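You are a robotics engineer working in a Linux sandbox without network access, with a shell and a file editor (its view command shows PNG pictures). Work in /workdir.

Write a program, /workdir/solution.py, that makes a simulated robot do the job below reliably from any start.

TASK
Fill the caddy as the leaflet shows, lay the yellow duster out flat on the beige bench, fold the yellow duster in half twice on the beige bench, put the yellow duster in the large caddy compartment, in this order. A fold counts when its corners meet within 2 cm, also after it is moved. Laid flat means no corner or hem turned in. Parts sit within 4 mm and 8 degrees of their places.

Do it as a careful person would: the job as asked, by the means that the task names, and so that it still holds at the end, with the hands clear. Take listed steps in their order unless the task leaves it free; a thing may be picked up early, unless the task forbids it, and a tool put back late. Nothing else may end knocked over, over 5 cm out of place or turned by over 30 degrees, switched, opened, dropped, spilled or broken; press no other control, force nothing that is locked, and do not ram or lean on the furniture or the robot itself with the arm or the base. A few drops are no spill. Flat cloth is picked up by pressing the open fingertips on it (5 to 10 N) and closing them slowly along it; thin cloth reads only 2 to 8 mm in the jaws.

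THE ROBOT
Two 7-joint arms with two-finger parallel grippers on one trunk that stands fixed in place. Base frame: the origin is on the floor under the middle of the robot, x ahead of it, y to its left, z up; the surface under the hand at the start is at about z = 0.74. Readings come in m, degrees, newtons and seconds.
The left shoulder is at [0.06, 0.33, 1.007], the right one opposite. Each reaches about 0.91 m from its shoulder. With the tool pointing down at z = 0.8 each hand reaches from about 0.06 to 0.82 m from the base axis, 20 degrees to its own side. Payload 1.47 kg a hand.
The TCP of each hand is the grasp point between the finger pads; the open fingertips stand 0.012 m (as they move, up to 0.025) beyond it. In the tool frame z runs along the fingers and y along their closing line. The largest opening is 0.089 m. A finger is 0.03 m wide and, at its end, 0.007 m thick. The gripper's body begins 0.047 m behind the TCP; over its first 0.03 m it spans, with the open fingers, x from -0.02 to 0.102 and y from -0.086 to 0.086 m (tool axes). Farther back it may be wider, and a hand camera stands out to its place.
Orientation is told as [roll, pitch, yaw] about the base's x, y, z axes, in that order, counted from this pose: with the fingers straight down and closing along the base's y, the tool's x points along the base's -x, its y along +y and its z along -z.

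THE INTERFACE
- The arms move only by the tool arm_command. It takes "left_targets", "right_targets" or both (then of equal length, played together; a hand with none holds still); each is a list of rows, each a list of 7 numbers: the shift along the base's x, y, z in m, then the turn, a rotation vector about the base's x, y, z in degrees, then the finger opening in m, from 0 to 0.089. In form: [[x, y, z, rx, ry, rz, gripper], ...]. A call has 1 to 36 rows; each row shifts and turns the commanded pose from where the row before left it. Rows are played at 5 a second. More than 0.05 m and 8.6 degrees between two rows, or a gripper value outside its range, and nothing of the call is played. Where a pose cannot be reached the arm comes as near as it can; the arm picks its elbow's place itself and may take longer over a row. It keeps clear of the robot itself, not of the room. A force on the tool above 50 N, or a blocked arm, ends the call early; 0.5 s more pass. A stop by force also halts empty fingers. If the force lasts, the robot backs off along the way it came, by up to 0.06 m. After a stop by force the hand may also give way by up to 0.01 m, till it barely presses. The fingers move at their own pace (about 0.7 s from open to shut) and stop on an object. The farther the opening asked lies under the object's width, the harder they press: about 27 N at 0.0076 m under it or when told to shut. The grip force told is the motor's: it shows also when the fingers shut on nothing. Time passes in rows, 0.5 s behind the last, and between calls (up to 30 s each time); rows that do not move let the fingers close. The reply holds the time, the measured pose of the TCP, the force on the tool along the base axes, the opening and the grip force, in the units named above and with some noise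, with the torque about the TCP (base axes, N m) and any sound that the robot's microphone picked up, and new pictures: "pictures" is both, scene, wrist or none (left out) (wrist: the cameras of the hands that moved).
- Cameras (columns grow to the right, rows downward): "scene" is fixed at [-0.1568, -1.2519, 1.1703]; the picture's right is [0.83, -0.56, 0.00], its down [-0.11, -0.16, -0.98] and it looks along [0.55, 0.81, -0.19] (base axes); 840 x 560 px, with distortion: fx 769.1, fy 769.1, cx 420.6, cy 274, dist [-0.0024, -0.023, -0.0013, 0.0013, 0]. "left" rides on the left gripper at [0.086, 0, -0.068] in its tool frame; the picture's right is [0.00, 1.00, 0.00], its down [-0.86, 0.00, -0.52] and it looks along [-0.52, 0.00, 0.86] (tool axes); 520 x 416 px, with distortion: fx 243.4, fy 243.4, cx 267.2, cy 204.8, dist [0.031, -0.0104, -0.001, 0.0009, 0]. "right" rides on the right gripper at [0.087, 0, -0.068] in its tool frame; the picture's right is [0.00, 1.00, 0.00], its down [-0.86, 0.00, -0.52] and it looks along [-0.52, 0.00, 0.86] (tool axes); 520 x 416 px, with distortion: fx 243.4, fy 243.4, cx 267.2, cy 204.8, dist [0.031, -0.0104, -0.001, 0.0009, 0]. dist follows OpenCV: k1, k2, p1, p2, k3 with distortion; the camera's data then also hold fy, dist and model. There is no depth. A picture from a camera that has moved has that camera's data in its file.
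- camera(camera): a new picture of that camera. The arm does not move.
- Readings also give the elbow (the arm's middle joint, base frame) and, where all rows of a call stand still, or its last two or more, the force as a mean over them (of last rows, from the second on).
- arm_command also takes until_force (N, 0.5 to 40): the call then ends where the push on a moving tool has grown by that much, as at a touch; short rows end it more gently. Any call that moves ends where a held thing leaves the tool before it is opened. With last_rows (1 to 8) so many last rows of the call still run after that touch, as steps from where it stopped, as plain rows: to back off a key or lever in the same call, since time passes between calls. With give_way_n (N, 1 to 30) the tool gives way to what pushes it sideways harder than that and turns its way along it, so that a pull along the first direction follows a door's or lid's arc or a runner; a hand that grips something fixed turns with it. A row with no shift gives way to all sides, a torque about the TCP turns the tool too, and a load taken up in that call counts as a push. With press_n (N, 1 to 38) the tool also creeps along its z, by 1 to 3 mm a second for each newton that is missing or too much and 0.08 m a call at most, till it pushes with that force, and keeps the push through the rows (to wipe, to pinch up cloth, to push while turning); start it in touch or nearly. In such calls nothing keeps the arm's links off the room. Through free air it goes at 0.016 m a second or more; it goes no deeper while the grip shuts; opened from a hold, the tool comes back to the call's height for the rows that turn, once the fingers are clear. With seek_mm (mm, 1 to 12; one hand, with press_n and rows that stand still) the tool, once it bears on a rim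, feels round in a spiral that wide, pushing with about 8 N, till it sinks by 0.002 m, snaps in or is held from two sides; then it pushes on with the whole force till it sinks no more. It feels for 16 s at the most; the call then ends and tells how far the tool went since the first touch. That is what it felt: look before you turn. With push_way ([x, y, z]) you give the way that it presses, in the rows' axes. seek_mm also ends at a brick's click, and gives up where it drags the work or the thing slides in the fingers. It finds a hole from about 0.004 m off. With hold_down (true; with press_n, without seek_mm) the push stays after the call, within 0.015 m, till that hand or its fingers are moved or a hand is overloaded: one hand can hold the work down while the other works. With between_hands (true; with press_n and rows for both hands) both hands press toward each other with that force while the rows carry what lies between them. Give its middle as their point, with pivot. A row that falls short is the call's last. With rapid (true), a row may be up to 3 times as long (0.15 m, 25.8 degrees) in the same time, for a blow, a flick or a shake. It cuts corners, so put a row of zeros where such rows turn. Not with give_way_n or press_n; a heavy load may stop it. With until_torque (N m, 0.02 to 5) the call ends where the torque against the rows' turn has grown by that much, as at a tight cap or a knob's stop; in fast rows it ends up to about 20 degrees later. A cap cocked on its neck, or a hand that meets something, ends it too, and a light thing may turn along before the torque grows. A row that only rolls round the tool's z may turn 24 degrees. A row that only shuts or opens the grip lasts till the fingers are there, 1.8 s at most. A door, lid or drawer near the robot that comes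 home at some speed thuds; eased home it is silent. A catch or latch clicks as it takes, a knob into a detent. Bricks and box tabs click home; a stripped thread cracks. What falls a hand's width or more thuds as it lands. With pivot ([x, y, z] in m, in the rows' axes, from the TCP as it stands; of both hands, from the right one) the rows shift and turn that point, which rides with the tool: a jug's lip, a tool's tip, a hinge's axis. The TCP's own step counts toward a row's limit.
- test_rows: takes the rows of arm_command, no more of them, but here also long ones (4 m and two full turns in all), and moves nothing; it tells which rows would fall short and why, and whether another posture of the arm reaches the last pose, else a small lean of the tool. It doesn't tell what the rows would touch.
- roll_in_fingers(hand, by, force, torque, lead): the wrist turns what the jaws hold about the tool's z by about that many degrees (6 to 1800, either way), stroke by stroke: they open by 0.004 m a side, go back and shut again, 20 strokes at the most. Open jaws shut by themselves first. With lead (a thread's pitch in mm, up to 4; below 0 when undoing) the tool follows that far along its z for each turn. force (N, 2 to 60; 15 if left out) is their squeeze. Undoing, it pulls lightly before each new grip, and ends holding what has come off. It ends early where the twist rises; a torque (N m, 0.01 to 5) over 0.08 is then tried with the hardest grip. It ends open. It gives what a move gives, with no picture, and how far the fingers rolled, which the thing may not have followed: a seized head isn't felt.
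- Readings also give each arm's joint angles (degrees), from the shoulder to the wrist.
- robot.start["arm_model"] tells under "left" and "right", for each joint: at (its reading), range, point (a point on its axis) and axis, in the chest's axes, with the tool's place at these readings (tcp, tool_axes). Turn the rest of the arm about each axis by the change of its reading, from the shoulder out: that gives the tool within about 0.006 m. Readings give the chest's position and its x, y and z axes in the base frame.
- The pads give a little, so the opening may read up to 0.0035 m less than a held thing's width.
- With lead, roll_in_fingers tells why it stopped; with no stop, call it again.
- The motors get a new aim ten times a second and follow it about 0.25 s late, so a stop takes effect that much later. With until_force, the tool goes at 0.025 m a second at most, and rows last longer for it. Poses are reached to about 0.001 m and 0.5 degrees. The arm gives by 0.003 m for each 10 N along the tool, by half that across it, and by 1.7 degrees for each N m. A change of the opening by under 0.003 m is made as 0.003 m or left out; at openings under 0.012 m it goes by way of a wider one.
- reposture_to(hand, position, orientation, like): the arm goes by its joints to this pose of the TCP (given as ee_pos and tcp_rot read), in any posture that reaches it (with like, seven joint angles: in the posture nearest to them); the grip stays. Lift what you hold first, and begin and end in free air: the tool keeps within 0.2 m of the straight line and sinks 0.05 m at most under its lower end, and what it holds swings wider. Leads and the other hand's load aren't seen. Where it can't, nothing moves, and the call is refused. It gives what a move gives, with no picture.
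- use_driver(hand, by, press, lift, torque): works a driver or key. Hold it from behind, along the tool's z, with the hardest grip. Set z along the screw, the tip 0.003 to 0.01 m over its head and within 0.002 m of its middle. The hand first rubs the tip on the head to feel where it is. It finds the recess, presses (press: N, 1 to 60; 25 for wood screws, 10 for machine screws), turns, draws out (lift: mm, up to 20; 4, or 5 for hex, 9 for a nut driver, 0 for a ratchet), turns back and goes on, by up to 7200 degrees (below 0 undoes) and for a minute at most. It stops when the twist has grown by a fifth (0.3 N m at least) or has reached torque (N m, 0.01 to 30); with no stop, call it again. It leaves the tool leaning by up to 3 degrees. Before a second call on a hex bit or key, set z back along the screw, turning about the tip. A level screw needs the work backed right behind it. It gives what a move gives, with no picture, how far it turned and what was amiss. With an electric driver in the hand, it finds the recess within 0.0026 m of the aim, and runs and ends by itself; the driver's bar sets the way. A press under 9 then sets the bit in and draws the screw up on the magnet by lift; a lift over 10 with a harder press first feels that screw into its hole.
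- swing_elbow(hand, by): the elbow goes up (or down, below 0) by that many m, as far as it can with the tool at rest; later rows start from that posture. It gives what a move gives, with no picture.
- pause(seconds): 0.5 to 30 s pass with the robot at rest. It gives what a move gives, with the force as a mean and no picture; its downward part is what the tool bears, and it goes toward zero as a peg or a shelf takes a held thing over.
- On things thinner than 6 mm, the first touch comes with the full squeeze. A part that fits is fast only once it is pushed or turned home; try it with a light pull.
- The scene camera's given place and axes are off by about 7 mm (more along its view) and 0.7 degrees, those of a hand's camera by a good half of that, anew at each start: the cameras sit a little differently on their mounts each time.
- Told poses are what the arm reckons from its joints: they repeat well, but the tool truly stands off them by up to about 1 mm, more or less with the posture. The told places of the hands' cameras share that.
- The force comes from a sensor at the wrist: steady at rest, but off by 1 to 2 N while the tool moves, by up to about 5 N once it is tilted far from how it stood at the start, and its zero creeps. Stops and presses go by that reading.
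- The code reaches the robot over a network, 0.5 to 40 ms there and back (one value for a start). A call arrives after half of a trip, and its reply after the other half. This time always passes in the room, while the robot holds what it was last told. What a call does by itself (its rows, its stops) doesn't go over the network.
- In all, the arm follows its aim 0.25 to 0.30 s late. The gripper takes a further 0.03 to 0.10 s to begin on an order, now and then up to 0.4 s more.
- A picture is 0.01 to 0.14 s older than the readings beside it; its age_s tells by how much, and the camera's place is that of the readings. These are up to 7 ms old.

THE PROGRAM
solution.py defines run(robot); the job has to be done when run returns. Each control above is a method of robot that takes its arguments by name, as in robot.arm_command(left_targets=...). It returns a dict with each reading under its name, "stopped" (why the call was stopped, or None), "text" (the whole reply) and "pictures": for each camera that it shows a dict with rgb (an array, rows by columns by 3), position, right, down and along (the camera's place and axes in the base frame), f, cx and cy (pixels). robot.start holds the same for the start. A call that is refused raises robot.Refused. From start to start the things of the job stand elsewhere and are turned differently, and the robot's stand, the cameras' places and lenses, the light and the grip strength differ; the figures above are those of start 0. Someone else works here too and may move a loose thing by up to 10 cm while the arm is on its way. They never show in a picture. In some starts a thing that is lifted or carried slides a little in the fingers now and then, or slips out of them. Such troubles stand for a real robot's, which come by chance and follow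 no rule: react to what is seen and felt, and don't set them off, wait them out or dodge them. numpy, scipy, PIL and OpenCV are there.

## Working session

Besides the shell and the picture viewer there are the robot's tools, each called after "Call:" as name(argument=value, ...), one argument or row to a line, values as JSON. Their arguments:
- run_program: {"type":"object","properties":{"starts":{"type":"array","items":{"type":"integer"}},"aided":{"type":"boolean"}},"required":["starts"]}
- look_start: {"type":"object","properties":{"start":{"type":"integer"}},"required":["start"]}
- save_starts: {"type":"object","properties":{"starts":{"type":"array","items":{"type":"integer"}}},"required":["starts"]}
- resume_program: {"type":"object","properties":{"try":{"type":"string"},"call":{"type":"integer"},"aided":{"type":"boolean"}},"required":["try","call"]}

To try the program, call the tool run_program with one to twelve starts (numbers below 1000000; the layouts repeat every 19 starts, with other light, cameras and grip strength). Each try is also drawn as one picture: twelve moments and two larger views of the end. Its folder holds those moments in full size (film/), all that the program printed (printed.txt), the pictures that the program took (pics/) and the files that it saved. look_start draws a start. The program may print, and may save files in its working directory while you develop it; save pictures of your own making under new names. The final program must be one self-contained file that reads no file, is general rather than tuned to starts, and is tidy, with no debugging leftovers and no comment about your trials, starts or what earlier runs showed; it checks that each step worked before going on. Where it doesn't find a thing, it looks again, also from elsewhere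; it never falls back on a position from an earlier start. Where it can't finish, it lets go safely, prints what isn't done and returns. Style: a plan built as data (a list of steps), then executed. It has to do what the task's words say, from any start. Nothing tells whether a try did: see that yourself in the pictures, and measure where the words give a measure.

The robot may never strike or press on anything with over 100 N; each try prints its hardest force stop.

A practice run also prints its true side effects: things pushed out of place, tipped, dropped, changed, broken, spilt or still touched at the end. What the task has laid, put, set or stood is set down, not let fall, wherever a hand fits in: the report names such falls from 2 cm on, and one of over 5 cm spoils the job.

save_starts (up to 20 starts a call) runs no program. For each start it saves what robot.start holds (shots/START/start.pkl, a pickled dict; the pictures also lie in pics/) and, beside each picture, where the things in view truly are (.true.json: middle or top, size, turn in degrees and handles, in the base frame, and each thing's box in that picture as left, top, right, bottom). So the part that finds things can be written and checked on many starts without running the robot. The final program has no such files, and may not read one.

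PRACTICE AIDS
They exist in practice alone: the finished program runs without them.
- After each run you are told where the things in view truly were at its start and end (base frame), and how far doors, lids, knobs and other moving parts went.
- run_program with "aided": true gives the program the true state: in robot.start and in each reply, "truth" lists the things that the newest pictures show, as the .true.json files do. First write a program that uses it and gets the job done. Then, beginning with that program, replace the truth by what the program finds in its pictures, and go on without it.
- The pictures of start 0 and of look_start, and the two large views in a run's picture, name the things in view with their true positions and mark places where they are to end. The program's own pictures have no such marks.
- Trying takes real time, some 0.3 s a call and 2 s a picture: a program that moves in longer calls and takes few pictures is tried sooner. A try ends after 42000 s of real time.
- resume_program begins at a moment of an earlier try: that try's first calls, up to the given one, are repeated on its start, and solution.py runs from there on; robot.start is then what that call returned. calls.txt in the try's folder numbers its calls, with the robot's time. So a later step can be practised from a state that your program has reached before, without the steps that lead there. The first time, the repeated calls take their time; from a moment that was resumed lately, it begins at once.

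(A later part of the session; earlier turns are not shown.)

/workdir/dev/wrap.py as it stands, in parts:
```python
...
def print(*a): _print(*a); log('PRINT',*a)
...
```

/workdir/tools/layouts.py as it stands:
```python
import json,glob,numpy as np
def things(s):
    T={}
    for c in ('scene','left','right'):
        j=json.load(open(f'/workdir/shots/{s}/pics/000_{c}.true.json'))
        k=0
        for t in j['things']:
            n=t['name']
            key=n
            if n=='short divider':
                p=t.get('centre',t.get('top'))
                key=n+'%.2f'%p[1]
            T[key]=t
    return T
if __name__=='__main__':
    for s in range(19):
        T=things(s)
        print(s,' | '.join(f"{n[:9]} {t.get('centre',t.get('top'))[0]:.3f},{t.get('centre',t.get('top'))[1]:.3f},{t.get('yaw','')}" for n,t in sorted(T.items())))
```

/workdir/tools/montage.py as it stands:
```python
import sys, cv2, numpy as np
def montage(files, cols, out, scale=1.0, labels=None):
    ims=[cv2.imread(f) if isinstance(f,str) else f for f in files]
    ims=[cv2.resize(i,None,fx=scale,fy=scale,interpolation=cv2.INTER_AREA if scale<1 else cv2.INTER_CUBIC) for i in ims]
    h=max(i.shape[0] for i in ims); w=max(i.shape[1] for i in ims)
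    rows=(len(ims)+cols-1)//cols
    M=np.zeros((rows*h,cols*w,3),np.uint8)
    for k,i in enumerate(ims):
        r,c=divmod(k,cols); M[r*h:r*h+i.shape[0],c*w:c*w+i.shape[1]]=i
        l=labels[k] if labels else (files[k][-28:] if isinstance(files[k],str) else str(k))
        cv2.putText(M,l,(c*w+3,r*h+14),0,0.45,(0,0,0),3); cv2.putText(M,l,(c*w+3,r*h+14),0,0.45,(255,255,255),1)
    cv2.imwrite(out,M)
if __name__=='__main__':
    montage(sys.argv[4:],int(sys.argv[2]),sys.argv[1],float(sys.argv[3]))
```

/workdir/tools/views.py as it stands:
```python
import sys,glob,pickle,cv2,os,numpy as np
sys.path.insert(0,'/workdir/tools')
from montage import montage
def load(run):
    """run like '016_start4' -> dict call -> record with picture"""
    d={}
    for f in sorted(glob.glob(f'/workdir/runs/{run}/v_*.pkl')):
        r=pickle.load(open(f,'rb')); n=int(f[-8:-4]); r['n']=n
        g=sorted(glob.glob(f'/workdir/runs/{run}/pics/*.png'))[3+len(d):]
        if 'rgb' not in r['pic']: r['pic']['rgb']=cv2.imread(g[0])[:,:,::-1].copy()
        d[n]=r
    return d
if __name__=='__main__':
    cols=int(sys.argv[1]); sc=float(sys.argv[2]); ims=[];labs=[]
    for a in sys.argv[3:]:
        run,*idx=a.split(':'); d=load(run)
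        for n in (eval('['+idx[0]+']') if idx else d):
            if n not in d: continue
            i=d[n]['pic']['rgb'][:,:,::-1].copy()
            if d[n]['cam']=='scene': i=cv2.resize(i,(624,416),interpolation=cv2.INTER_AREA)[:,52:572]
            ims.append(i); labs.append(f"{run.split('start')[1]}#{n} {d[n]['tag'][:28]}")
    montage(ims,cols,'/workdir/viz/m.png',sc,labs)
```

View /workdir/runs/075_start201/film.png

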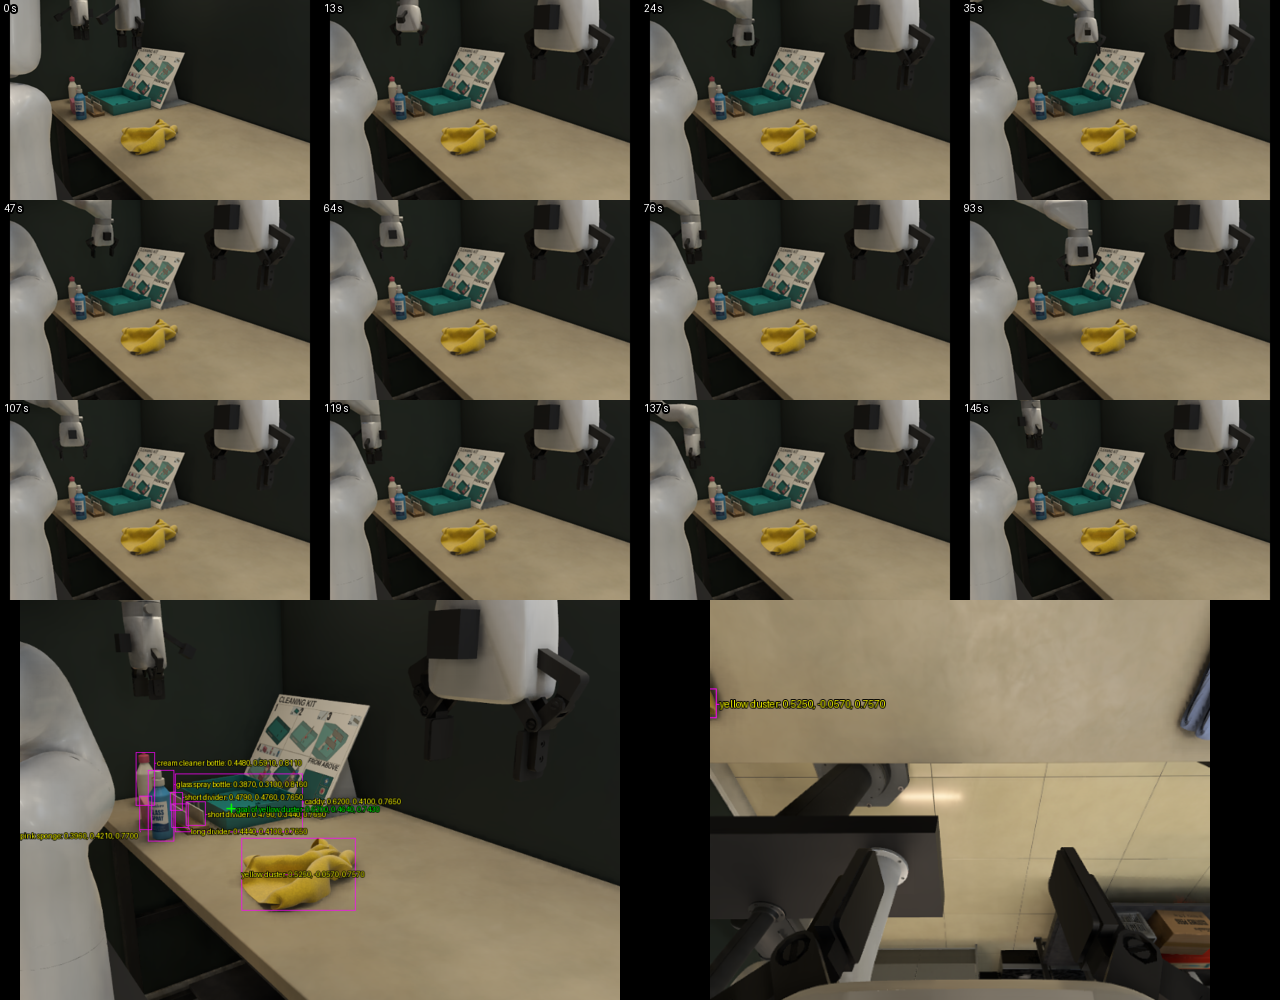

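```bash
cd /workdir && cat src/30_things.py src/35_fallen.py
```

```text
# ---------------------------------------------------------------- rigid things

TEAL, PINK, BLUE = vec(-1, 0.8, 0.2), vec(0.5, -1, 0.5), vec(-0.2, -0.8, 1)
BRIGHT = vec(0.5, 0.0, 0.5)
DIVIDER_TOP, RACK_TOP = CADDY_FLOOR + 0.044, BENCH + 0.014


@dataclass(eq=False)
class Shape:
    """How a thing looks and what room it takes, in its own frame: x to its back, z as on the bench."""
    colour: np.ndarray
    outline: np.ndarray
    loops: np.ndarray
    white: Callable = None
    round: bool = False

    def __post_init__(self):
        self.body = self.loops.reshape(-1, 3)
        self.foot, self.top = self.body[:, 2].min(), self.body[:, 2].max()
        self.middle = UP * (self.foot + self.top) / 2
        self.least_support = 0.3 if self.round else 0.65

    def skin(self):
        """The middles of small patches all over the surface, and their outward normals as long as their areas."""
        foot, top = ([loop * (scale, scale, 1) for scale in (0.0, 0.4, 0.7)] for loop in self.loops[[0, -1]])
        loops = np.array([*foot, *self.loops, *top[::-1]])
        ahead = np.roll(loops, -1, 1)
        middles = (loops[:-1] + loops[1:] + ahead[:-1] + ahead[1:]) / 4
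        return middles.reshape(-1, 3), np.cross(ahead[:-1] - loops[1:], ahead[1:] - loops[:-1]).reshape(-1, 3) / 2


def walls(half_x, half_y, foot, top, step=0.008):
    """Loops of points round an upright box, from its foot to its top."""
    corners = np.array([(1, 1), (-1, 1), (-1, -1), (1, -1), (1, 1)]) * (half_x, half_y)
    loop = np.concatenate([np.linspace(start, end, math.ceil(norm(end - start) / step), endpoint=False)
                           for start, end in zip(corners, corners[1:])])
    return np.array([[at(point, z) for point in loop] for z in np.linspace(foot, top, int((top - foot) / step) + 2)])


def divider(length):
    return Shape(BRIGHT, box((-0.0015, 0.0015), (-length / 2, length / 2), [DIVIDER_TOP]),
                 walls(0.0015, length / 2, CADDY_FLOOR, DIVIDER_TOP), lambda x, z: z > 0)


def bottle(colour, outline, white, *profile):
    heights = np.linspace(0, profile[-1][1], 20)
    radii = np.interp(heights, *np.transpose(profile)[::-1])
    return Shape(colour, outline, rings(*zip(radii, heights), count=16).reshape(20, 16, 3), white, round=True)


CADDY = Shape(TEAL, box(*np.outer(CADDY_HALF, (-1, 1)), (BENCH, CADDY_RIM)),
              walls(*CADDY_HALF, BENCH, CADDY_RIM, 0.012))
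LONG_DIVIDER, SHORT_DIVIDER = divider(0.199), divider(0.097)
SPONGE = Shape(PINK, box((-0.015, 0.008), (-0.042, 0.042), [BENCH + 0.06]), walls(0.015, 0.042, BENCH, BENCH + 0.06),
               lambda x, z: x > 0.008)
CREAM = bottle(PINK, rings((0.014, 0.1155), (0.014, 0.1355)), lambda x, z: z < BENCH + 0.113,
               (0.025, 0.083), (0.014, 0.113), (0.014, 0.134), (0.004, 0.142))
SPRAY = bottle(BLUE, rings((0.023, 0.002), (0.023, 0.1), (0.013, 0.117)), lambda x, z: z > BENCH + 0.115,
               (0.023, 0.098), (0.0135, 0.115), (0.0135, 0.134), (0.008, 0.136), (0.008, 0.152))
RIBS = np.concatenate([box((-0.039, -0.029, 0.029, 0.039), (-0.145, -0.056, -0.05), BENCH + vec(0.012, 0.024)),
                       box((-0.095, 0.095), (-0.051, -0.041), BENCH + vec(0.012, 0.024, 0.035, 0.046))])
RACK_PLACES = (Pose(-0.0175, 0, 0), Pose(0.0175, -0.066, 0), Pose(0.0175, 0.066, 0))
RACK_BODY = grid((0, 0), (0.035, 0.125), 0.005, RACK_TOP)[::2, ::2].reshape(-1, 3)
RACK_FROM_EDGE, RACK_FROM_END = 0.1315, 0.265
LEAFLET = np.array([(0.27 + 0.7 * height, y, BENCH + height)
                    for height in np.arange(0, 0.27, 0.015) for y in np.arange(-0.24, 0.241, 0.015)])


def level_map(views, image_of, points):
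    """The mean over the views of an image's values at the points, and how many views show each point."""
    total, count = np.zeros(points.shape[:-1]), np.zeros(points.shape[:-1])
    for view in views:
        pixels = view.project(points)
        shown = view.shows(pixels)
        total += shown * view.sample(image_of(view), pixels)
        count += shown
    return total / np.maximum(count, 1), count


def best_match(evidence, points, inside, reach, halo, yaws):
    """The pose at which a pattern covers most evidence and its halo least, with a score of up to 1."""
    step = points[1, 0, 0] - points[0, 0, 0]
    spots, best = grid((0, 0), (reach + halo,) * 2, step, 0.0), (-1.0, None)
    for yaw in yaws:
        local = Pose(0, 0, yaw).local(spots)
        pattern = inside(local[..., 0], local[..., 1])
        around = ~pattern & (ndimage.distance_transform_edt(~pattern) * step <= halo)
        kernel = pattern / pattern.sum() - 0.7 * around / around.sum()
        score = cv2.filter2D(evidence.astype(np.float32), -1, kernel, borderType=cv2.BORDER_CONSTANT)
        index = np.unravel_index(np.argmax(score), score.shape)
        best = max(best, (float(score[index]), Pose(*points[index][:2], yaw)), key=lambda match: match[0])
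    return best


def search(shape, views, centre, half):
    """The rough pose of a coloured thing: where the views agree on its colour at the height of its widest part."""
    z, step, inside, reach, yaws = {
        CADDY: (CADDY_RIM, 0.004, lambda x, y: (abs(x) < CADDY_HALF[0]) & (abs(y) < CADDY_HALF[1]), 0.19,
                range(-40, 41, 2)),
        SPONGE: (SPONGE.top, 0.002, lambda x, y: (abs(x + 0.0035) < 0.0115) & (abs(y) < 0.042), 0.046,
                 range(-90, 90, 5)),
        CREAM: (BENCH + 0.13, 0.002, lambda x, y: np.hypot(x, y) < 0.014, 0.016, [0]),
        SPRAY: (BENCH + 0.098, 0.002, lambda x, y: np.hypot(x, y) < 0.023, 0.025, [0]),
    }[shape]
    points = grid(centre, half, step, z)
    mean, count = level_map(views, lambda view: view.share(shape.colour), points)
    evidence = (1.5 * mean ** 2 - 0.5) * np.minimum(count / min(len(views), 2), 1)
    score, pose = best_match(evidence, points, inside, reach, 0.012, yaws)
    return pose if score > 0.25 else None


def search_rack(views, centre, half):
    """The rough pose of the rack, by the bright top edges of its three dividers."""
    points = grid(centre, half, 0.0015, DIVIDER_TOP)
    mean, _ = level_map(views, lambda view: np.log(view.smooth @ BRIGHT + 10), points)
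    ridge = np.clip(mean - np.maximum(np.roll(mean, 3, 0), np.roll(mean, -3, 0)), 0, 0.3) / 0.3

    def inside(x, y):
        return np.any([(abs(x - place.x) < 0.0015) & (abs(y - place.y) < length / 2)
                       for place, length in zip(RACK_PLACES, (0.199, 0.097, 0.097))], 0)

    score, pose = best_match(ridge, points, inside, 0.12, 0.005, np.arange(-6, 6.1, 1.0))
    return pose if score > 0.12 else None


def find_edges(view, shape, pose, reach):
    """Along the shape's outline: its points, the nearest edges of its colour, their normals, and the points tried."""
    seen = pose.world(shape.outline) - view.eye
    hull = shape.outline[cv2.convexHull(np.float32(seen[:, :2] / -seen[:, 2:]), returnPoints=False)[:, 0]]
    points, along = [], []
    for start, end in zip(hull, np.roll(hull, -1, 0)):
        count = max(round(norm(end - start) / 0.003), 1)
        points += [start + (end - start) * (k + 0.5) / count for k in range(count)]
        along += [(end - start) / norm(end - start)] * count
    points = np.array(points)
    pixels = view.project(pose.world(points))
    tangents = view.project(pose.world(points + np.array(along) * 0.001)) - pixels
    tangents /= np.linalg.norm(tangents, axis=1, keepdims=True) + 1e-9
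    normals = tangents[:, ::-1] * (-1, 1)
    offsets = np.arange(-reach - 2.5, reach + 2.6, 0.5)
    strips = (pixels[:, None, None] + normals[:, None, None] * offsets[:, None, None]
              + tangents[:, None, None] * np.arange(-1.0, 1.1)[:, None])
    tried = view.shows(strips).all((1, 2))
    colours = view.sample(view.rgb, strips).mean(2)
    drop = -ndimage.gaussian_filter1d(colours @ shape.colour, 1.5, axis=1, order=1)[:, 5:-5]
    index, height = peak(drop)
    found = tried & (height > 0.017 * (colours.mean((1, 2)) + 20)) & (index > 0.5) & (index < drop.shape[1] - 1.5)
    edges = pixels + normals * (offsets[5] + index / 2)[:, None]
    return points[found], edges[found], normals[found], int(tried.sum())


def fit_outline(shape, views, pose, reach=8, slack=None):
    """Refines a pose on the edges in the views and tells which share of the outline bears it out.

    With `slack` (m, degrees) the views' camera mount is refined too, by about that much."""
    start = views[0].mount.copy()
    spread = np.repeat(slack, 3) if slack else np.ones(0)
    state = np.concatenate([[pose.x, pose.y, pose.yaw, 0.0], np.zeros(len(spread))])
    guess, unit = state.copy(), np.concatenate([[0.001, 0.001, 0.5, 0.2], spread])
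    doubt = np.concatenate([[0.02, 0.02, 0.01 if shape.round else 10.0, 0.3], spread])

    def misses(values):
        mount, tried = start + values[4:] if slack else start, Pose(*values[:3], pose.lift)
        return np.concatenate([((view.project(tried.world(points), mount) - edges) * normals).sum(1) + values[3]
                               for view, (points, edges, normals, _) in zip(views, found)])

    def cost(values):
        return np.concatenate([misses(values) * weights, (values - guess) / doubt])

    for its_reach in (reach, (reach + 2) / 2, 2, 2):
        found = [find_edges(view, shape, Pose(*state[:3], pose.lift), its_reach) for view in views]
        if sum(len(points) for points, *_ in found) < 8:
            return pose, 0.0
        for width in (its_reach, its_reach / 2, its_reach / 4):
            weights = 1 / np.sqrt(1 + (misses(state) / width) ** 2)
            state = least_squares(cost, state, x_scale=unit, max_nfev=6).x
        if slack:
            views[0].mount[:] = start + state[4:]
    support = (np.abs(misses(state)) < 1.2).sum() / sum(tried for *_, tried in found)
    return Pose(*state[:3], pose.lift), float(support)


def white_side_back(views, pose):
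    """The sponge's pose, turned half round if its white layer lies on the other side of the pink."""
    turned = pose.then(Pose(-0.007, 0, 180))
    strip = box((0.0105, 0.0125), np.linspace(-0.035, 0.035, 15), [SPONGE.top])
    return max(pose, turned, key=lambda one: level_map(views, lambda view: view.rgb.min(2), one.world(strip))[0].mean())


def label_yaw(shape, views, pose):
    """The bottle's yaw by the side edges of its label, which is at the front, and how well they show."""
    half, colour = (60, -BLUE + vec(0.5, -0.5, 0)) if shape is SPRAY else (53, PINK)
    steps = np.arange(1.0, 25.0, 1.5)
    angles = np.outer((-1, 1), (half,))[:, None] + np.outer((1, -1), steps)[:, None] * vec(1, -1)[:, None]
    out = -np.stack([np.cos(np.radians(angles)), np.sin(np.radians(angles)), 0 * angles], -1)
    radius = 0.023 if shape is SPRAY else (abs(out / (0.023, 0.025, 1)) ** 3.2).sum(-1, keepdims=True) ** (-1 / 3.2)
    surface = (out * radius)[..., None, :] + UP * (BENCH + np.linspace(0.052, 0.074, 6))[:, None]
    yaws = np.arange(-180.0, 180.0)
    turns = turn(np.outer(yaws, UP))
    points, normals = (np.einsum("yij,...j->y...i", turns, own) for own in (surface, out))
    points += pose.centre
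    scores, weights = np.zeros(360), np.zeros(360)
    for view in views:
        pixels, sight = view.project(points), view.eye - points[..., 0, :]
        distance = np.linalg.norm(sight, axis=-1)
        facing = (sight * normals).sum(-1) / distance
        weight = np.clip(facing - 0.15, 0, 0.4) * view.shows(pixels).all(-1) * np.minimum(0.3 / distance, 1)
        weight = weight.min(2) * np.exp(-steps / 10)
        tint = view.sample(view.smooth @ colour / (view.light + 12), pixels).mean(-1)
        scores += ((tint[:, :, 0] - tint[:, :, 1]) * weight).sum((1, 2))
        weights += weight.sum((1, 2))
    best = int(np.argmax(scores))
    return yaws[best], scores[best]


# ---------------------------------------------------------------- finding a fallen part

def ramp(values, low, high):
    return np.clip((values - low) / (high - low), 0, 1)


def whiteness(view, bench):
    """For each pixel, from 0 to 1, how surely it is white; `bench` are points that mostly lie on bare bench."""
    pixels = view.project(bench)
    tints = np.log(view.smooth + 4) @ np.array([(1, -1, 0), (-1, 0, 1), (0, 1, 0)], np.float32).T
    samples = view.sample(tints, pixels)[view.shows(pixels)]
    samples = samples[(abs(samples[:, 0] - 0.1) < 0.16) & (abs(samples[:, 0] + samples[:, 1] + 0.22) < 0.14)]
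    redder, bluer, brighter = np.moveaxis(tints - np.median([*samples, (0.1, -0.32, 4.7)], 0), 2, 0)
    bright = np.float32(ramp(bluer, 0.03, 0.11) * ramp(redder, 0.12, 0.04) * ramp(brighter, -1.2, -0.8))
    core, disc = np.float32(bright * ramp(redder, -0.3, -0.15)), np.ones((3, 3), np.uint8)
    ridges = ramp(cv2.morphologyEx(tints[..., 2], cv2.MORPH_TOPHAT, disc, iterations=4), 0.05, 0.15)
    core = np.maximum(cv2.morphologyEx(core, cv2.MORPH_OPEN, disc, iterations=2), core * ridges)
    return np.minimum(cv2.dilate(core, disc), bright * ramp(redder, -0.6, -0.3))


def read_end(view, end, axes):
    """For a divider's end that points along the axes' x: how far beyond `end` it lies, and its cut corner's side."""
    step = 0.00025
    patch = grid((-0.007, 0), (0.015, 0.028), step, 0.0) @ axes.T + end
    colours = np.moveaxis(np.log(view.sample(view.rgb, view.project(patch)) + 10), 2, 0)
    edges = np.float32(sum(ndimage.gaussian_gradient_magnitude(colour, 1.5) for colour in colours))
    corners = np.int32([(4, 0), (4, 56), (164, 56), (180, 48), (180, 0)])
    outline = cv2.polylines(np.zeros((61, 185), np.float32), [corners], False, 1)
    scores = {side: cv2.matchTemplate(edges, outline[:, ::side], cv2.TM_CCORR).max(1) for side in (1, -1)}
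    side = max(scores, key=lambda one: scores[one].max())
    log('CUT',round(float((scores[1].max()/scores[-1].max()-1)*50),1),round((scores[side].argmax()*step-0.008)*1000,1))  #DEV
    return scores[side].argmax() * step - 0.008, side


class Locator:
    """Finds how a part lies by laying its surface over its colours in several views."""

    def __init__(self, shape, views, caddy, bench):
        self.shape, self.views, self.caddy = shape, views, caddy
        self.images = [self.evidence(view, bench) for view in views]
        self.points, self.normals = shape.skin()
        self.white = shape.white(self.points[:, 0], self.points[:, 2])
        self.random = np.random.default_rng(0)

    def evidence(self, view, bench):
        """For each pixel: how white it is, how much it has the shape's own colour, and how much neither."""
        over_bench = view.silhouette([bench], 0)
        own = view.share(self.shape.colour) * (self.shape.colour is not BRIGHT)
        white = np.minimum(whiteness(view, bench), 1 - own)
        rest = (1 - white - own) * np.where(self.shape.colour is BRIGHT, over_bench, 1)
        return np.float32(np.dstack([white * over_bench, own, rest]) * view.clear[..., None])

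    def behind_caddy(self, points, eye):
        local, eye = self.caddy.local(points), self.caddy.local(eye)
        at_rim = local + (eye - local) * np.maximum((CADDY_RIM - local[..., 2:]) / (eye[2] - local[..., 2:]), 0)
        return np.all(abs(local[..., :2]) < CADDY_HALF, -1) != np.all(abs(at_rim[..., :2]) < CADDY_HALF, -1)

    def scores(self, middles, turns, images, every=1):
        """For each lie, the areas seen in right and in wrong colours. Upright faces mirror the colours round them."""
        points = (self.points[::every] - self.shape.middle) @ turns.transpose(0, 2, 1) + middles[:, None]
        normals, right, wrong = self.normals[::every] @ turns.transpose(0, 2, 1), 1e-9, 0.0
        lit = ramp(normals[..., 2] / np.linalg.norm(normals, axis=2), 0.1, 0.6)
        is_white = self.white[::every]
        for view, image in zip(self.views, images):
            sight = view.eye - middles
            areas = np.maximum(normals @ sight[..., None], 0)[..., 0] / np.linalg.norm(sight, axis=1)[:, None]
            areas[self.behind_caddy(points, view.eye)] = 0
            white, own, rest = np.moveaxis(view.sample(image, view.project(points)), 2, 0)
            right = right + (areas * np.where(is_white, white + 0.6 * own, own + 0.3 * white)).sum(1)
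            wrong = wrong + (areas * rest * np.maximum(lit, np.where(is_white, 0.05, 0.5))).sum(1)
        return right, wrong + (right + wrong) * np.maximum(BENCH - 0.001 - points[..., 2].min(1), 0) / 0.03

    def seeds(self, region):
        """Places in the region, the more of them where all views show the part's colours."""
        points = np.array([region + UP * height for height in np.arange(0.005, 0.1, 0.01)])
        suits = np.array([view.sample(cv2.dilate(image @ np.float32((1, 1, -1)), None), view.project(points))
                          * ~self.behind_caddy(points, view.eye) for view, image in zip(self.views, self.images)])
        chance = ndimage.gaussian_filter(np.maximum(suits.sum(0) - 1, 0), (0.5, 1.5, 1.5)).ravel() ** 3 + 1e-12
        return points.reshape(-1, 3)[self.random.choice(len(chance), 2000, p=chance / chance.sum())]

    def improve(self, middles, turns, kept, size):
        """Keeps so many of the best lies and tries changes of about that size on each."""
        images = [cv2.GaussianBlur(image, (0, 0), max(400 * size, 0.8)) for image in self.images]

        def merits():
            right, wrong = self.scores(middles, turns, images, 5 if size > 0.004 else 1)
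            return right - wrong * min(0.002 / size, 1)

        best, firsts = np.argsort(-merits())[:kept], np.arange(kept) * 24
        for _ in range(12):
            steps = self.random.normal(size=(kept * 24, 6)) * self.random.random((kept * 24, 6)) ** 2 * 2 * size
            spins = turn(steps[:, 3:] * 1500)
            steps[firsts], spins[firsts], spins[firsts + 1] = 0, np.eye(3), turn(AHEAD * 180)
            middles, turns = np.repeat(middles[best], 24, 0) + steps[:, :3], np.repeat(turns[best], 24, 0) @ spins
            best = firsts + merits().reshape(kept, 24).argmax(1)
        return middles[best], turns[best]

    def find(self, region):
        """The best lie in the region; None unless enough surface is seen, and nearly all of it in the right colours."""
        middles = self.seeds(region)
        turns = Rotation.from_quat(self.random.normal(size=(len(middles), 4))).as_matrix()
        for kept, size in ((32, 0.012), (16, 0.006), (6, 0.003), (3, 0.0015), (2, 0.0008)):
            middles, turns = self.improve(middles, turns, kept, size)
        right, wrong = self.scores(middles, turns, self.images)
        best = np.argmax(right - wrong)
        log('LOCATE',round(right[best]*1e4),round(right[best]/(right+wrong)[best],2),middles[best],round(math.degrees(math.acos(turns[best][2,2]))))  #DEV
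        found = right[best] > max(0.001, 2 * wrong[best])
        return Lie(middles[best], turns[best], self.shape.middle) if found else None
```

```bash
cd /workdir && ls runs/075_start201/pics | head -50 | tr '\n' ' '; cat tools/lib.py | head -60; python - <<'E'
from PIL import Image
import glob
fs=sorted(glob.glob('runs/075_start201/pics/*left.png'))[1:7]
W=Image.new('RGB',(520*3,416*2))
for i,f in enumerate(fs): W.paste(Image.open(f),(520*(i%3),416*(i//3)))
W.save('viz/m.png')
E
```

```text
000_left.json 000_left.png 000_right.json 000_right.png 000_scene.json 000_scene.png 005_left.json 005_left.png 008_left.json 008_left.png 012_left.json 012_left.png 016_left.json 016_left.png 019_left.json 019_left.png 023_left.json 023_left.png 026_left.json 026_left.png 032_left.json 032_left.png 035_left.json 035_left.png 039_left.json 039_left.png 042_left.json 042_left.png 046_left.json 046_left.png 049_left.json 049_left.png 053_left.json 053_left.png 056_left.json 056_left.png 060_left.json 060_left.png 064_left.json 064_left.png 068_left.json 068_left.png 072_left.json 072_left.png 075_left.json 075_left.png 079_left.json 079_left.png 083_left.json 083_left.png import glob,sys,pickle,json
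for _f in sorted(glob.glob('/workdir/src/*.py')): exec(compile(open(_f).read(),_f,'exec'))
sys.path.insert(0,'/workdir/tools')
from montage import montage
from views import load
from layouts import things as layout
np.set_printoptions(precision=4,suppress=True,linewidth=180)
def u8(rgb,gain=1.0): return np.clip(np.asarray(rgb)[...,::-1]*gain,0,255).astype(np.uint8).copy()
def show(ims,cols=3,scale=1.0,labs=None): montage(ims,cols,'/workdir/viz/m.png',scale,labs or [str(i) for i in range(len(ims))])
def mk(r,m):
    h=r['cam']; rd=r['reading']; ro,pi,ya=rd[h+'_tcp_rot']
    return View(r['pic'],m,[f@tool(ya,pi,ro).T+np.array(rd[h+'_ee_pos']) for f in finger_parts(rd[h+'_grip_width'])])
def err(p,t): return f"({(p.x-t['centre'][0])*1000:.1f},{(p.y-t['centre'][1])*1000:.1f},{wrap(p.yaw-t['yaw']-90):.1f})" if p else None
def tp(t): return Pose(*t['centre'][:2],t['yaw']+90)
def history(run,names=None):
    """prints the changes of the true poses over a run"""
    last={}
    for n,r in load(run).items():
        k=0
        for t in r['truth'] or []:
            nm=t['name']
            if nm=='short divider': nm+=str(k); k+=1
            if 'centre' not in t or nm in('yellow duster',) or (names and nm not in names): continue
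            v=(t['centre'],t.get('yaw'),t.get('tilt'))
            if last.get(nm)!=v: print(n,r['tag'][:24],nm,*v)
            last[nm]=v
def log(*a): pass
terr=tlie=lambda *a:''
```

View /workdir/viz/m.png

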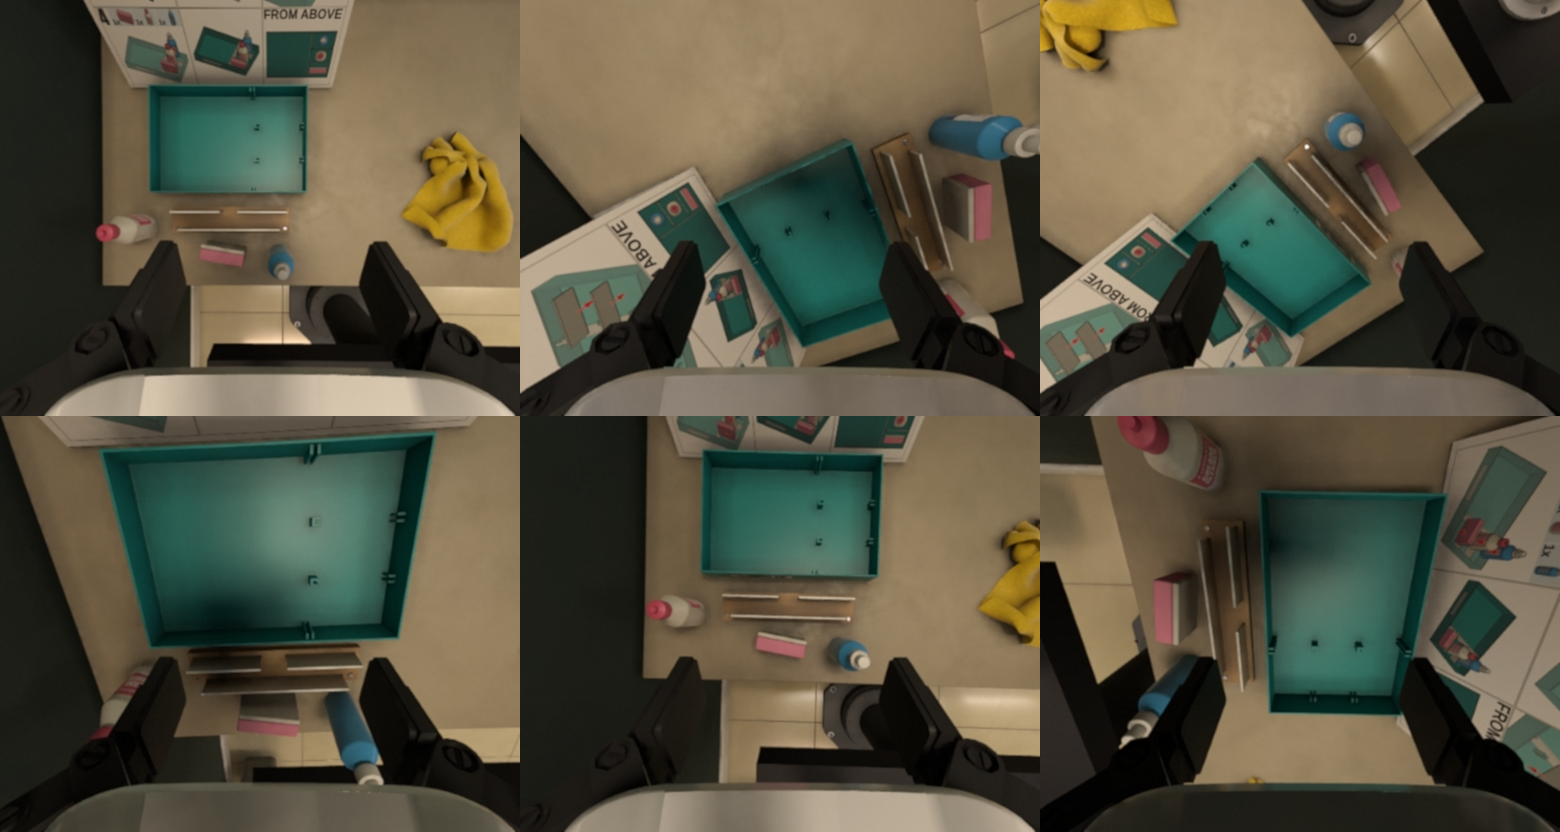

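```bash
cd /workdir && cat runs/075_start201/pics/008_left.json | head -c 600; echo; ls shots | wc -l; ls shots | tr '\n' ' ' | head -c 600; python - <<'E'
from PIL import Image
import numpy as np
for f,pts in (('008',[(450,135),(470,135),(430,130),(150,100),(250,260)]),('005',[(281,255),(270,262),(400,100),(230,140)]),('016',[(345,310),(355,330),(260,120),(480,120)]),('019',[(325,237),(450,120),(260,100)])):
    a=np.array(Image.open(f'runs/075_start201/pics/{f}_left.png')).astype(float)
    for x,y in pts:
        c=a[y-2:y+3,x-2:x+3].mean((0,1)); print(f,(x,y),c.round(), round(c@(-0.2,-0.8,1)/(c.mean()+12),2))
E
```

```text
{"position": [0.5745, 0.1867, 1.0981], "right": [-0.9037, 0.4281, 0.0029], "down": [0.3999, 0.8419, 0.3623], "along": [0.1526, 0.3286, -0.9321], "f": 243.4, "cx": 267.2, "cy": 204.8, "fy": 243.4, "dist": [0.031, -0.0104, -0.001, 0.0009, 0], "model": "radial", "age_s": 0.031}
19
0 1 10 11 12 13 14 15 16 17 18 2 3 4 5 6 7 8 9 008 (450, 135) [40. 69. 79.] 0.21
008 (470, 135) [ 51. 101. 120.] 0.29
008 (430, 130) [43. 72. 82.] 0.21
008 (150, 100) [155. 133.  99.] -0.27
008 (250, 260) [31. 79. 70.] 0.0
005 (281, 255) [45. 81. 92.] 0.22
005 (270, 262) [40. 60. 65.] 0.14
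005 (400, 100) [142. 123.  91.] -0.27
005 (230, 140) [ 65. 119. 104.] -0.04
016 (345, 310) [32. 55. 61.] 0.18
016 (355, 330) [ 49.  99. 116.] 0.27
016 (260, 120) [ 88. 123. 107.] -0.07
016 (480, 120) [147. 127.  96.] -0.26
019 (325, 237) [42. 82. 95.] 0.25
019 (450, 120) [139. 120.  89.] -0.27
019 (260, 100) [ 54. 106.  93.] -0.03
```

Call:
save_starts(
  starts=[300,301,302,303,304,305,306,307,308,309,310,311,312,313,314,315,316,317,318,319],
)

```text
shots/300: start.pkl, pics/000_scene.true.json, pics/000_right.true.json, pics/000_left.true.json
shots/301: start.pkl, pics/000_scene.true.json, pics/000_right.true.json, pics/000_left.true.json
shots/302: start.pkl, pics/000_scene.true.json, pics/000_right.true.json, pics/000_left.true.json
shots/303: start.pkl, pics/000_scene.true.json, pics/000_right.true.json, pics/000_left.true.json
shots/304: start.pkl, pics/000_scene.true.json, pics/000_right.true.json, pics/000_left.true.json
shots/305: start.pkl, pics/000_scene.true.json, pics/000_right.true.json, pics/000_left.true.json
shots/306: start.pkl, pics/000_scene.true.json, pics/000_right.true.json, pics/000_left.true.json
shots/307: start.pkl, pics/000_scene.true.json, pics/000_right.true.json, pics/000_left.true.json
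shots/308: start.pkl, pics/000_scene.true.json, pics/000_right.true.json, pics/000_left.true.json
shots/309: start.pkl, pics/000_scene.true.json, pics/000_right.true.json, pics/000_left.true.json
shots/310: start.pkl, pics/000_scene.true.json, pics/000_right.true.json, pics/000_left.true.json
shots/311: start.pkl, pics/000_scene.true.json, pics/000_right.true.json, pics/000_left.true.json
shots/312: start.pkl, pics/000_scene.true.json, pics/000_right.true.json, pics/000_left.true.json
shots/313: start.pkl, pics/000_scene.true.json, pics/000_right.true.json, pics/000_left.true.json
shots/314: start.pkl, pics/000_scene.true.json, pics/000_right.true.json, pics/000_left.true.json
shots/315: start.pkl, pics/000_scene.true.json, pics/000_right.true.json, pics/000_left.true.json
shots/316: start.pkl, pics/000_scene.true.json, pics/000_right.true.json, pics/000_left.true.json
shots/317: start.pkl, pics/000_scene.true.json, pics/000_right.true.json, pics/000_left.true.json
shots/318: start.pkl, pics/000_scene.true.json, pics/000_right.true.json, pics/000_left.true.json
shots/319: start.pkl, pics/000_scene.true.json, pics/000_right.true.json, pics/000_left.true.json
```

Call:
save_starts(
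  starts=[320,321,322,323,324,325,326,327,328,329,330,331,332,333,334,335,336,337,338,339],
)

```text
shots/320: start.pkl, pics/000_scene.true.json, pics/000_right.true.json, pics/000_left.true.json
shots/321: start.pkl, pics/000_scene.true.json, pics/000_right.true.json, pics/000_left.true.json
shots/322: start.pkl, pics/000_scene.true.json, pics/000_right.true.json, pics/000_left.true.json
shots/323: start.pkl, pics/000_scene.true.json, pics/000_right.true.json, pics/000_left.true.json
shots/324: start.pkl, pics/000_scene.true.json, pics/000_right.true.json, pics/000_left.true.json
shots/325: start.pkl, pics/000_scene.true.json, pics/000_right.true.json, pics/000_left.true.json
shots/326: start.pkl, pics/000_scene.true.json, pics/000_right.true.json, pics/000_left.true.json
shots/327: start.pkl, pics/000_scene.true.json, pics/000_right.true.json, pics/000_left.true.json
shots/328: start.pkl, pics/000_scene.true.json, pics/000_right.true.json, pics/000_left.true.json
shots/329: start.pkl, pics/000_scene.true.json, pics/000_right.true.json, pics/000_left.true.json
shots/330: start.pkl, pics/000_scene.true.json, pics/000_right.true.json, pics/000_left.true.json
shots/331: start.pkl, pics/000_scene.true.json, pics/000_right.true.json, pics/000_left.true.json
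shots/332: start.pkl, pics/000_scene.true.json, pics/000_right.true.json, pics/000_left.true.json
shots/333: start.pkl, pics/000_scene.true.json, pics/000_right.true.json, pics/000_left.true.json
shots/334: start.pkl, pics/000_scene.true.json, pics/000_right.true.json, pics/000_left.true.json
shots/335: start.pkl, pics/000_scene.true.json, pics/000_right.true.json, pics/000_left.true.json
shots/336: start.pkl, pics/000_scene.true.json, pics/000_right.true.json, pics/000_left.true.json
shots/337: start.pkl, pics/000_scene.true.json, pics/000_right.true.json, pics/000_left.true.json
shots/338: start.pkl, pics/000_scene.true.json, pics/000_right.true.json, pics/000_left.true.json
shots/339: start.pkl, pics/000_scene.true.json, pics/000_right.true.json, pics/000_left.true.json
```

Call:
save_starts(
  starts=[340,341,342,343,344,345,346,347,348,349,350,351,352,353,354,355,356,357,358,359],
)

```text
shots/340: start.pkl, pics/000_scene.true.json, pics/000_right.true.json, pics/000_left.true.json
shots/341: start.pkl, pics/000_scene.true.json, pics/000_right.true.json, pics/000_left.true.json
shots/342: start.pkl, pics/000_scene.true.json, pics/000_right.true.json, pics/000_left.true.json
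shots/343: start.pkl, pics/000_scene.true.json, pics/000_right.true.json, pics/000_left.true.json
shots/344: start.pkl, pics/000_scene.true.json, pics/000_right.true.json, pics/000_left.true.json
shots/345: start.pkl, pics/000_scene.true.json, pics/000_right.true.json, pics/000_left.true.json
shots/346: start.pkl, pics/000_scene.true.json, pics/000_right.true.json, pics/000_left.true.json
shots/347: start.pkl, pics/000_scene.true.json, pics/000_right.true.json, pics/000_left.true.json
shots/348: start.pkl, pics/000_scene.true.json, pics/000_right.true.json, pics/000_left.true.json
shots/349: start.pkl, pics/000_scene.true.json, pics/000_right.true.json, pics/000_left.true.json
shots/350: start.pkl, pics/000_scene.true.json, pics/000_right.true.json, pics/000_left.true.json
shots/351: start.pkl, pics/000_scene.true.json, pics/000_right.true.json, pics/000_left.true.json
shots/352: start.pkl, pics/000_scene.true.json, pics/000_right.true.json, pics/000_left.true.json
shots/353: start.pkl, pics/000_scene.true.json, pics/000_right.true.json, pics/000_left.true.json
shots/354: start.pkl, pics/000_scene.true.json, pics/000_right.true.json, pics/000_left.true.json
shots/355: start.pkl, pics/000_scene.true.json, pics/000_right.true.json, pics/000_left.true.json
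shots/356: start.pkl, pics/000_scene.true.json, pics/000_right.true.json, pics/000_left.true.json
shots/357: start.pkl, pics/000_scene.true.json, pics/000_right.true.json, pics/000_left.true.json
shots/358: start.pkl, pics/000_scene.true.json, pics/000_right.true.json, pics/000_left.true.json
shots/359: start.pkl, pics/000_scene.true.json, pics/000_right.true.json, pics/000_left.true.json
```

```bash
cd /workdir && python - <<'E'
from PIL import Image
import glob
fs=[f'shots/{k}/pics/000_left.png' for k in range(300,360)]
W=Image.new('RGB',(156*10,125*6))
for i,f in enumerate(fs): W.paste(Image.open(f).resize((156,125),Image.LANCZOS),(156*(i%10),125*(i//10)))
W.save('viz/m.png')
E
cat src/70_sheet.py
```

```text
# ---------------------------------------------------------------- seeing the duster

SIDE = 0.3
STRIDE = 0.002


def yellowness(view, bare):
    """For each pixel, from 0 on the bench to 1 on the duster; `bare` are points that mostly lie on bare bench."""
    warm, blue = view.smooth[..., :2].mean(2), view.smooth[..., 2]
    pixels = view.project(bare)
    tints = view.sample(blue / (warm + 1), pixels)[view.shows(pixels) & (view.sample(warm, pixels) > 50)]
    tints = tints[(tints > 0.55) & (tints < 1.0)]
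    expected = warm * (np.median(tints) if len(tints) else 0.75)
    return np.clip((expected - blue) / (expected + 10) / 0.6, 0, 1)


def line_through(points):
    """The middle of the points, their line's direction from first to last, and how far they stray from it."""
    middle = points.mean(0)
    _, spreads, axes = np.linalg.svd(points - middle, full_matrices=False)
    return middle, axes[0] * np.sign(axes[0] @ (points[-1] - points[0])), spreads[1] / math.sqrt(len(points))


def crossing(first, second):
    (start, along, _), (other, other_along, _) = first, second
    return start + along * (left_of(other_along) @ (other - start)) / (left_of(other_along) @ along)


@dataclass
class Pinch:
    """Where a hand's fingertips are, and the tool's yaw: the pleat between them runs along it."""
    point: np.ndarray
    yaw: float

    def moved(self, offset):
        return Pinch(self.point + offset, self.yaw)


class Sheet:
    """The duster's outline, anticlockwise, with how far from flat on the bench each point of it is."""

    def __init__(self, views, centre, z=BENCH + 0.001):
        self.views, self.points = views, grid(centre, (0.32, 0.36), 0.001, z)
        shares = [self.yellow_in(view) for view in views]
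        least, most = (np.nan_to_num(pick.reduce(shares)) for pick in (np.fmin, np.fmax))
        labels, _ = ndimage.label(ndimage.binary_opening(least > 0.5, iterations=2))
        sizes = np.bincount(labels.ravel(), minlength=2)[1:]
        self.area = sizes.max() * 1e-6
        if self.area < 0.004:
            return
        self.inside = ndimage.binary_fill_holes(ndimage.binary_dilation(labels == 1 + sizes.argmax(), iterations=4)
                                                & (least > 0.5))
        self.area, self.centre = self.inside.sum() * 1e-6, self.points[self.inside].mean(0)
        self.trace()
        around = self.outline + 0.004 * self.outward
        self.whole = (np.any([view.shows(view.project(around)) for view in views], 0).all()
                      and np.isfinite(self.beside(least, [0.004])).all())
        self.raised = np.clip(self.beside(most - least, np.arange(-0.002, 0.02, 0.001)), 0, 1).sum(1) * 0.001
        self.disputed = self.points[most - least > 0.5]
        self.square_up()

    def yellow_in(self, view):
        """How yellow the view shows each point of the map; not a number where it is hidden or dark."""
        pixels = view.project(self.points)
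        shown = view.shows(pixels) & (view.sample(view.light, pixels) > 25)
        return np.where(shown, view.sample(yellowness(view, self.points[::10, ::10]), pixels), np.nan)

    def still_in(self, view):
        """Whether the view shows the duster where it was."""
        return (self.yellow_in(view)[ndimage.binary_erosion(self.inside, iterations=9)] < 0.3).sum() < 300

    def ruffled(self):
        """The area of the thin shadows that a turned-in hem or corner throws on the duster's top."""
        inner, depths = ndimage.binary_erosion(self.inside, iterations=9), []
        nearest = tuple(ndimage.distance_transform_edt(~ndimage.binary_erosion(self.inside, iterations=5),
                                                       return_distances=False, return_indices=True))
        for view in self.views:
            pixels = view.project(self.points + UP * 0.005)
            light = ndimage.gaussian_filter(np.log(view.sample(view.light, pixels) + 1)[nearest], 1.5)
            depths.append(np.where(view.shows(pixels), ndimage.black_tophat(light, 17), 0))
        return (np.median(depths, 0)[inner] > 0.05).sum() * 1e-6

    def curled(self):
        """The largest area about a corner on which the views disagree, as they do where it stands up."""
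        return max((np.linalg.norm(self.disputed - corner, axis=1) < 0.03).sum() for corner in self.corners) * 1e-6

    def innermost(self):
        """Points on the duster, those first that lie farthest from its outline."""
        depths = ndimage.distance_transform_edt(self.inside)[::15, ::15]
        return self.points[::15, ::15][depths > 15][np.argsort(-depths[depths > 15])]

    def trace(self):
        contours, _ = cv2.findContours(self.inside.astype(np.uint8), cv2.RETR_EXTERNAL, cv2.CHAIN_APPROX_NONE)
        cells = max(contours, key=len)[:, 0]
        ring = ndimage.gaussian_filter1d(self.points[cells[:, 1], cells[:, 0]], 1.5, axis=0, mode="wrap")
        ring = np.concatenate([ring, ring[:1]])
        run = np.concatenate([[0], np.cumsum(np.linalg.norm(np.diff(ring, axis=0), axis=1))])
        self.outline = np.column_stack([np.interp(np.arange(0, run[-1], STRIDE), run, axis) for axis in ring.T])
        along = np.roll(self.outline, -3, 0) - np.roll(self.outline, 3, 0)
        self.outward = np.cross(along, UP) / np.maximum(np.linalg.norm(along, axis=1, keepdims=True), 1e-9)

    def beside(self, image, offsets):
        """A map's values at those distances outside each point of the outline."""
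        spots = self.outline[:, None] + self.outward[:, None] * np.asarray(offsets)[:, None]
        cells = (spots - self.points[0, 0])[..., :2] / 0.001
        return ndimage.map_coordinates(image, np.moveaxis(cells, -1, 0), order=1, cval=np.nan)

    def stretch(self, start, end):
        """The indices of the outline from one to the other."""
        return np.arange(start, start + (end - start) % len(self.outline) + 1) % len(self.outline)

    def spots(self):
        """Places on the outline, each with how much it looks like a true corner."""
        ring, arm = self.outline, round(0.024 / STRIDE)
        back, ahead = (np.roll(ring, side * arm, 0) - ring for side in (1, -1))
        angles = np.degrees(np.arctan2(np.cross(ahead, back)[:, 2], (ahead * back).sum(1))) % 360
        sharp = (angles == ndimage.minimum_filter1d(angles, 2 * arm, mode="wrap")) & (angles < 135)
        spots = [(k, 0.0) for k in range(0, len(ring), arm) if 150 < angles[k] < 200]
        for k in np.flatnonzero(sharp):
            sides = self.stretch(k - 18, k - 3), self.stretch(k + 3, k + 18)
            before, after = (line_through(ring[side]) for side in sides)
            angle = math.degrees(math.acos(np.clip(-before[1] @ after[1], -1, 1)))
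            blunt = norm(crossing(before, after) - ring[k]) if 30 < angle < 150 else 0.0
            raised = float(np.nanmean(self.raised[self.stretch(k - 15, k + 15)]))
            spots.append((int(k), 1 / (1 + ((angle - 90) / 18) ** 2 + (blunt / 0.006) ** 2 + (raised / 0.005) ** 2
                                       + ((before[2] + after[2]) / 0.0015) ** 2)))
        return spots

    def hem_pinch(self, index, way, inward):
        """The pinch so far inside the outline, with its yaw along the outline: anticlockwise for a way of 1."""
        behind, here, ahead = self.outline.take([index - 6 * way, index, index + 6 * way], 0, mode="wrap")
        return Pinch(at(here + inward * way * left_of(level(ahead - behind)), BENCH), bearing(ahead - behind))

    def pairs(self, inward):
        """Pairs of pinches, those first that are likeliest to lie on one near hem; corners are left free to hang."""
        options = []
        for (start, merit), (end, other_merit) in permutations(self.spots(), 2):
            between, (first, second) = self.stretch(start, end), self.outline[[start, end]]
            apart = norm(second - first)
            if apart < 0.315 and len(between) * STRIDE < 0.33:
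                score = merit + other_merit + 0.3 * np.mean(self.raised[between] < 0.004) + apart - first[0] - second[0]
                for inset in (25, 17, 9):
                    pair = (self.hem_pinch(start + inset * (merit > 0), 1, inward),
                            self.hem_pinch(end - inset * (other_merit > 0), -1, inward))
                    if norm(pair[0].point - pair[1].point) > 0.135:
                        options.append((score + 0.004 * inset, pair))
        return [pair for _, pair in sorted(options, key=lambda option: -option[0])]

    def square_up(self):
        """Fits four straight sides: their corners and lengths, the outline's worst stray and its bluntest corner."""
        rough = cv2.boxPoints(cv2.minAreaRect(np.float32(self.outline[:, :2] * 1000))) / 1000
        ends = sorted(int(np.argmin(np.linalg.norm(self.outline[:, :2] - corner, axis=1))) for corner in rough)
        sides = [self.outline[self.stretch(start, end)] for start, end in zip(ends, np.roll(ends, -1))]
        self.corners, self.stray = self.outline[ends], 1.0
        if min(map(len, sides)) >= 20:
            lines = [line_through(side[3:-3]) for side in sides]
            self.corners = np.array([crossing(lines[k - 1], lines[k]) for k in range(4)])
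            strays = [np.abs((side - middle) @ left_of(along)).max() for side, (middle, along, _) in zip(sides, lines)]
            self.stray = max(*strays, *np.linalg.norm(self.corners - self.outline[ends], axis=1) / 2)
        self.sides = np.linalg.norm(np.roll(self.corners, -1, 0) - self.corners, axis=1)
        self.blunt = np.linalg.norm(self.corners - self.outline[ends], axis=1).max()

    def measures(self, length, width, stray):
        """Whether the outline is a clean rectangle with sides within those bounds."""
        pairs = sorted(self.sides.reshape(2, 2).T, key=sum)
        return self.stray < stray and all(low < side < high for (low, high), pair in zip((width, length), pairs)
                                          for side in pair)

    def side_facing(self, way):
        """The pose of the middle of the side that faces that way, with x across the duster, and the span across."""
        middles = (self.corners + np.roll(self.corners, -1, 0)) / 2
        spans = np.roll(middles, 2, 0) - middles
        k = np.argmin([level(span) @ way for span in spans])
        return Pose(*middles[k, :2], bearing(spans[k])), norm(spans[k])
```

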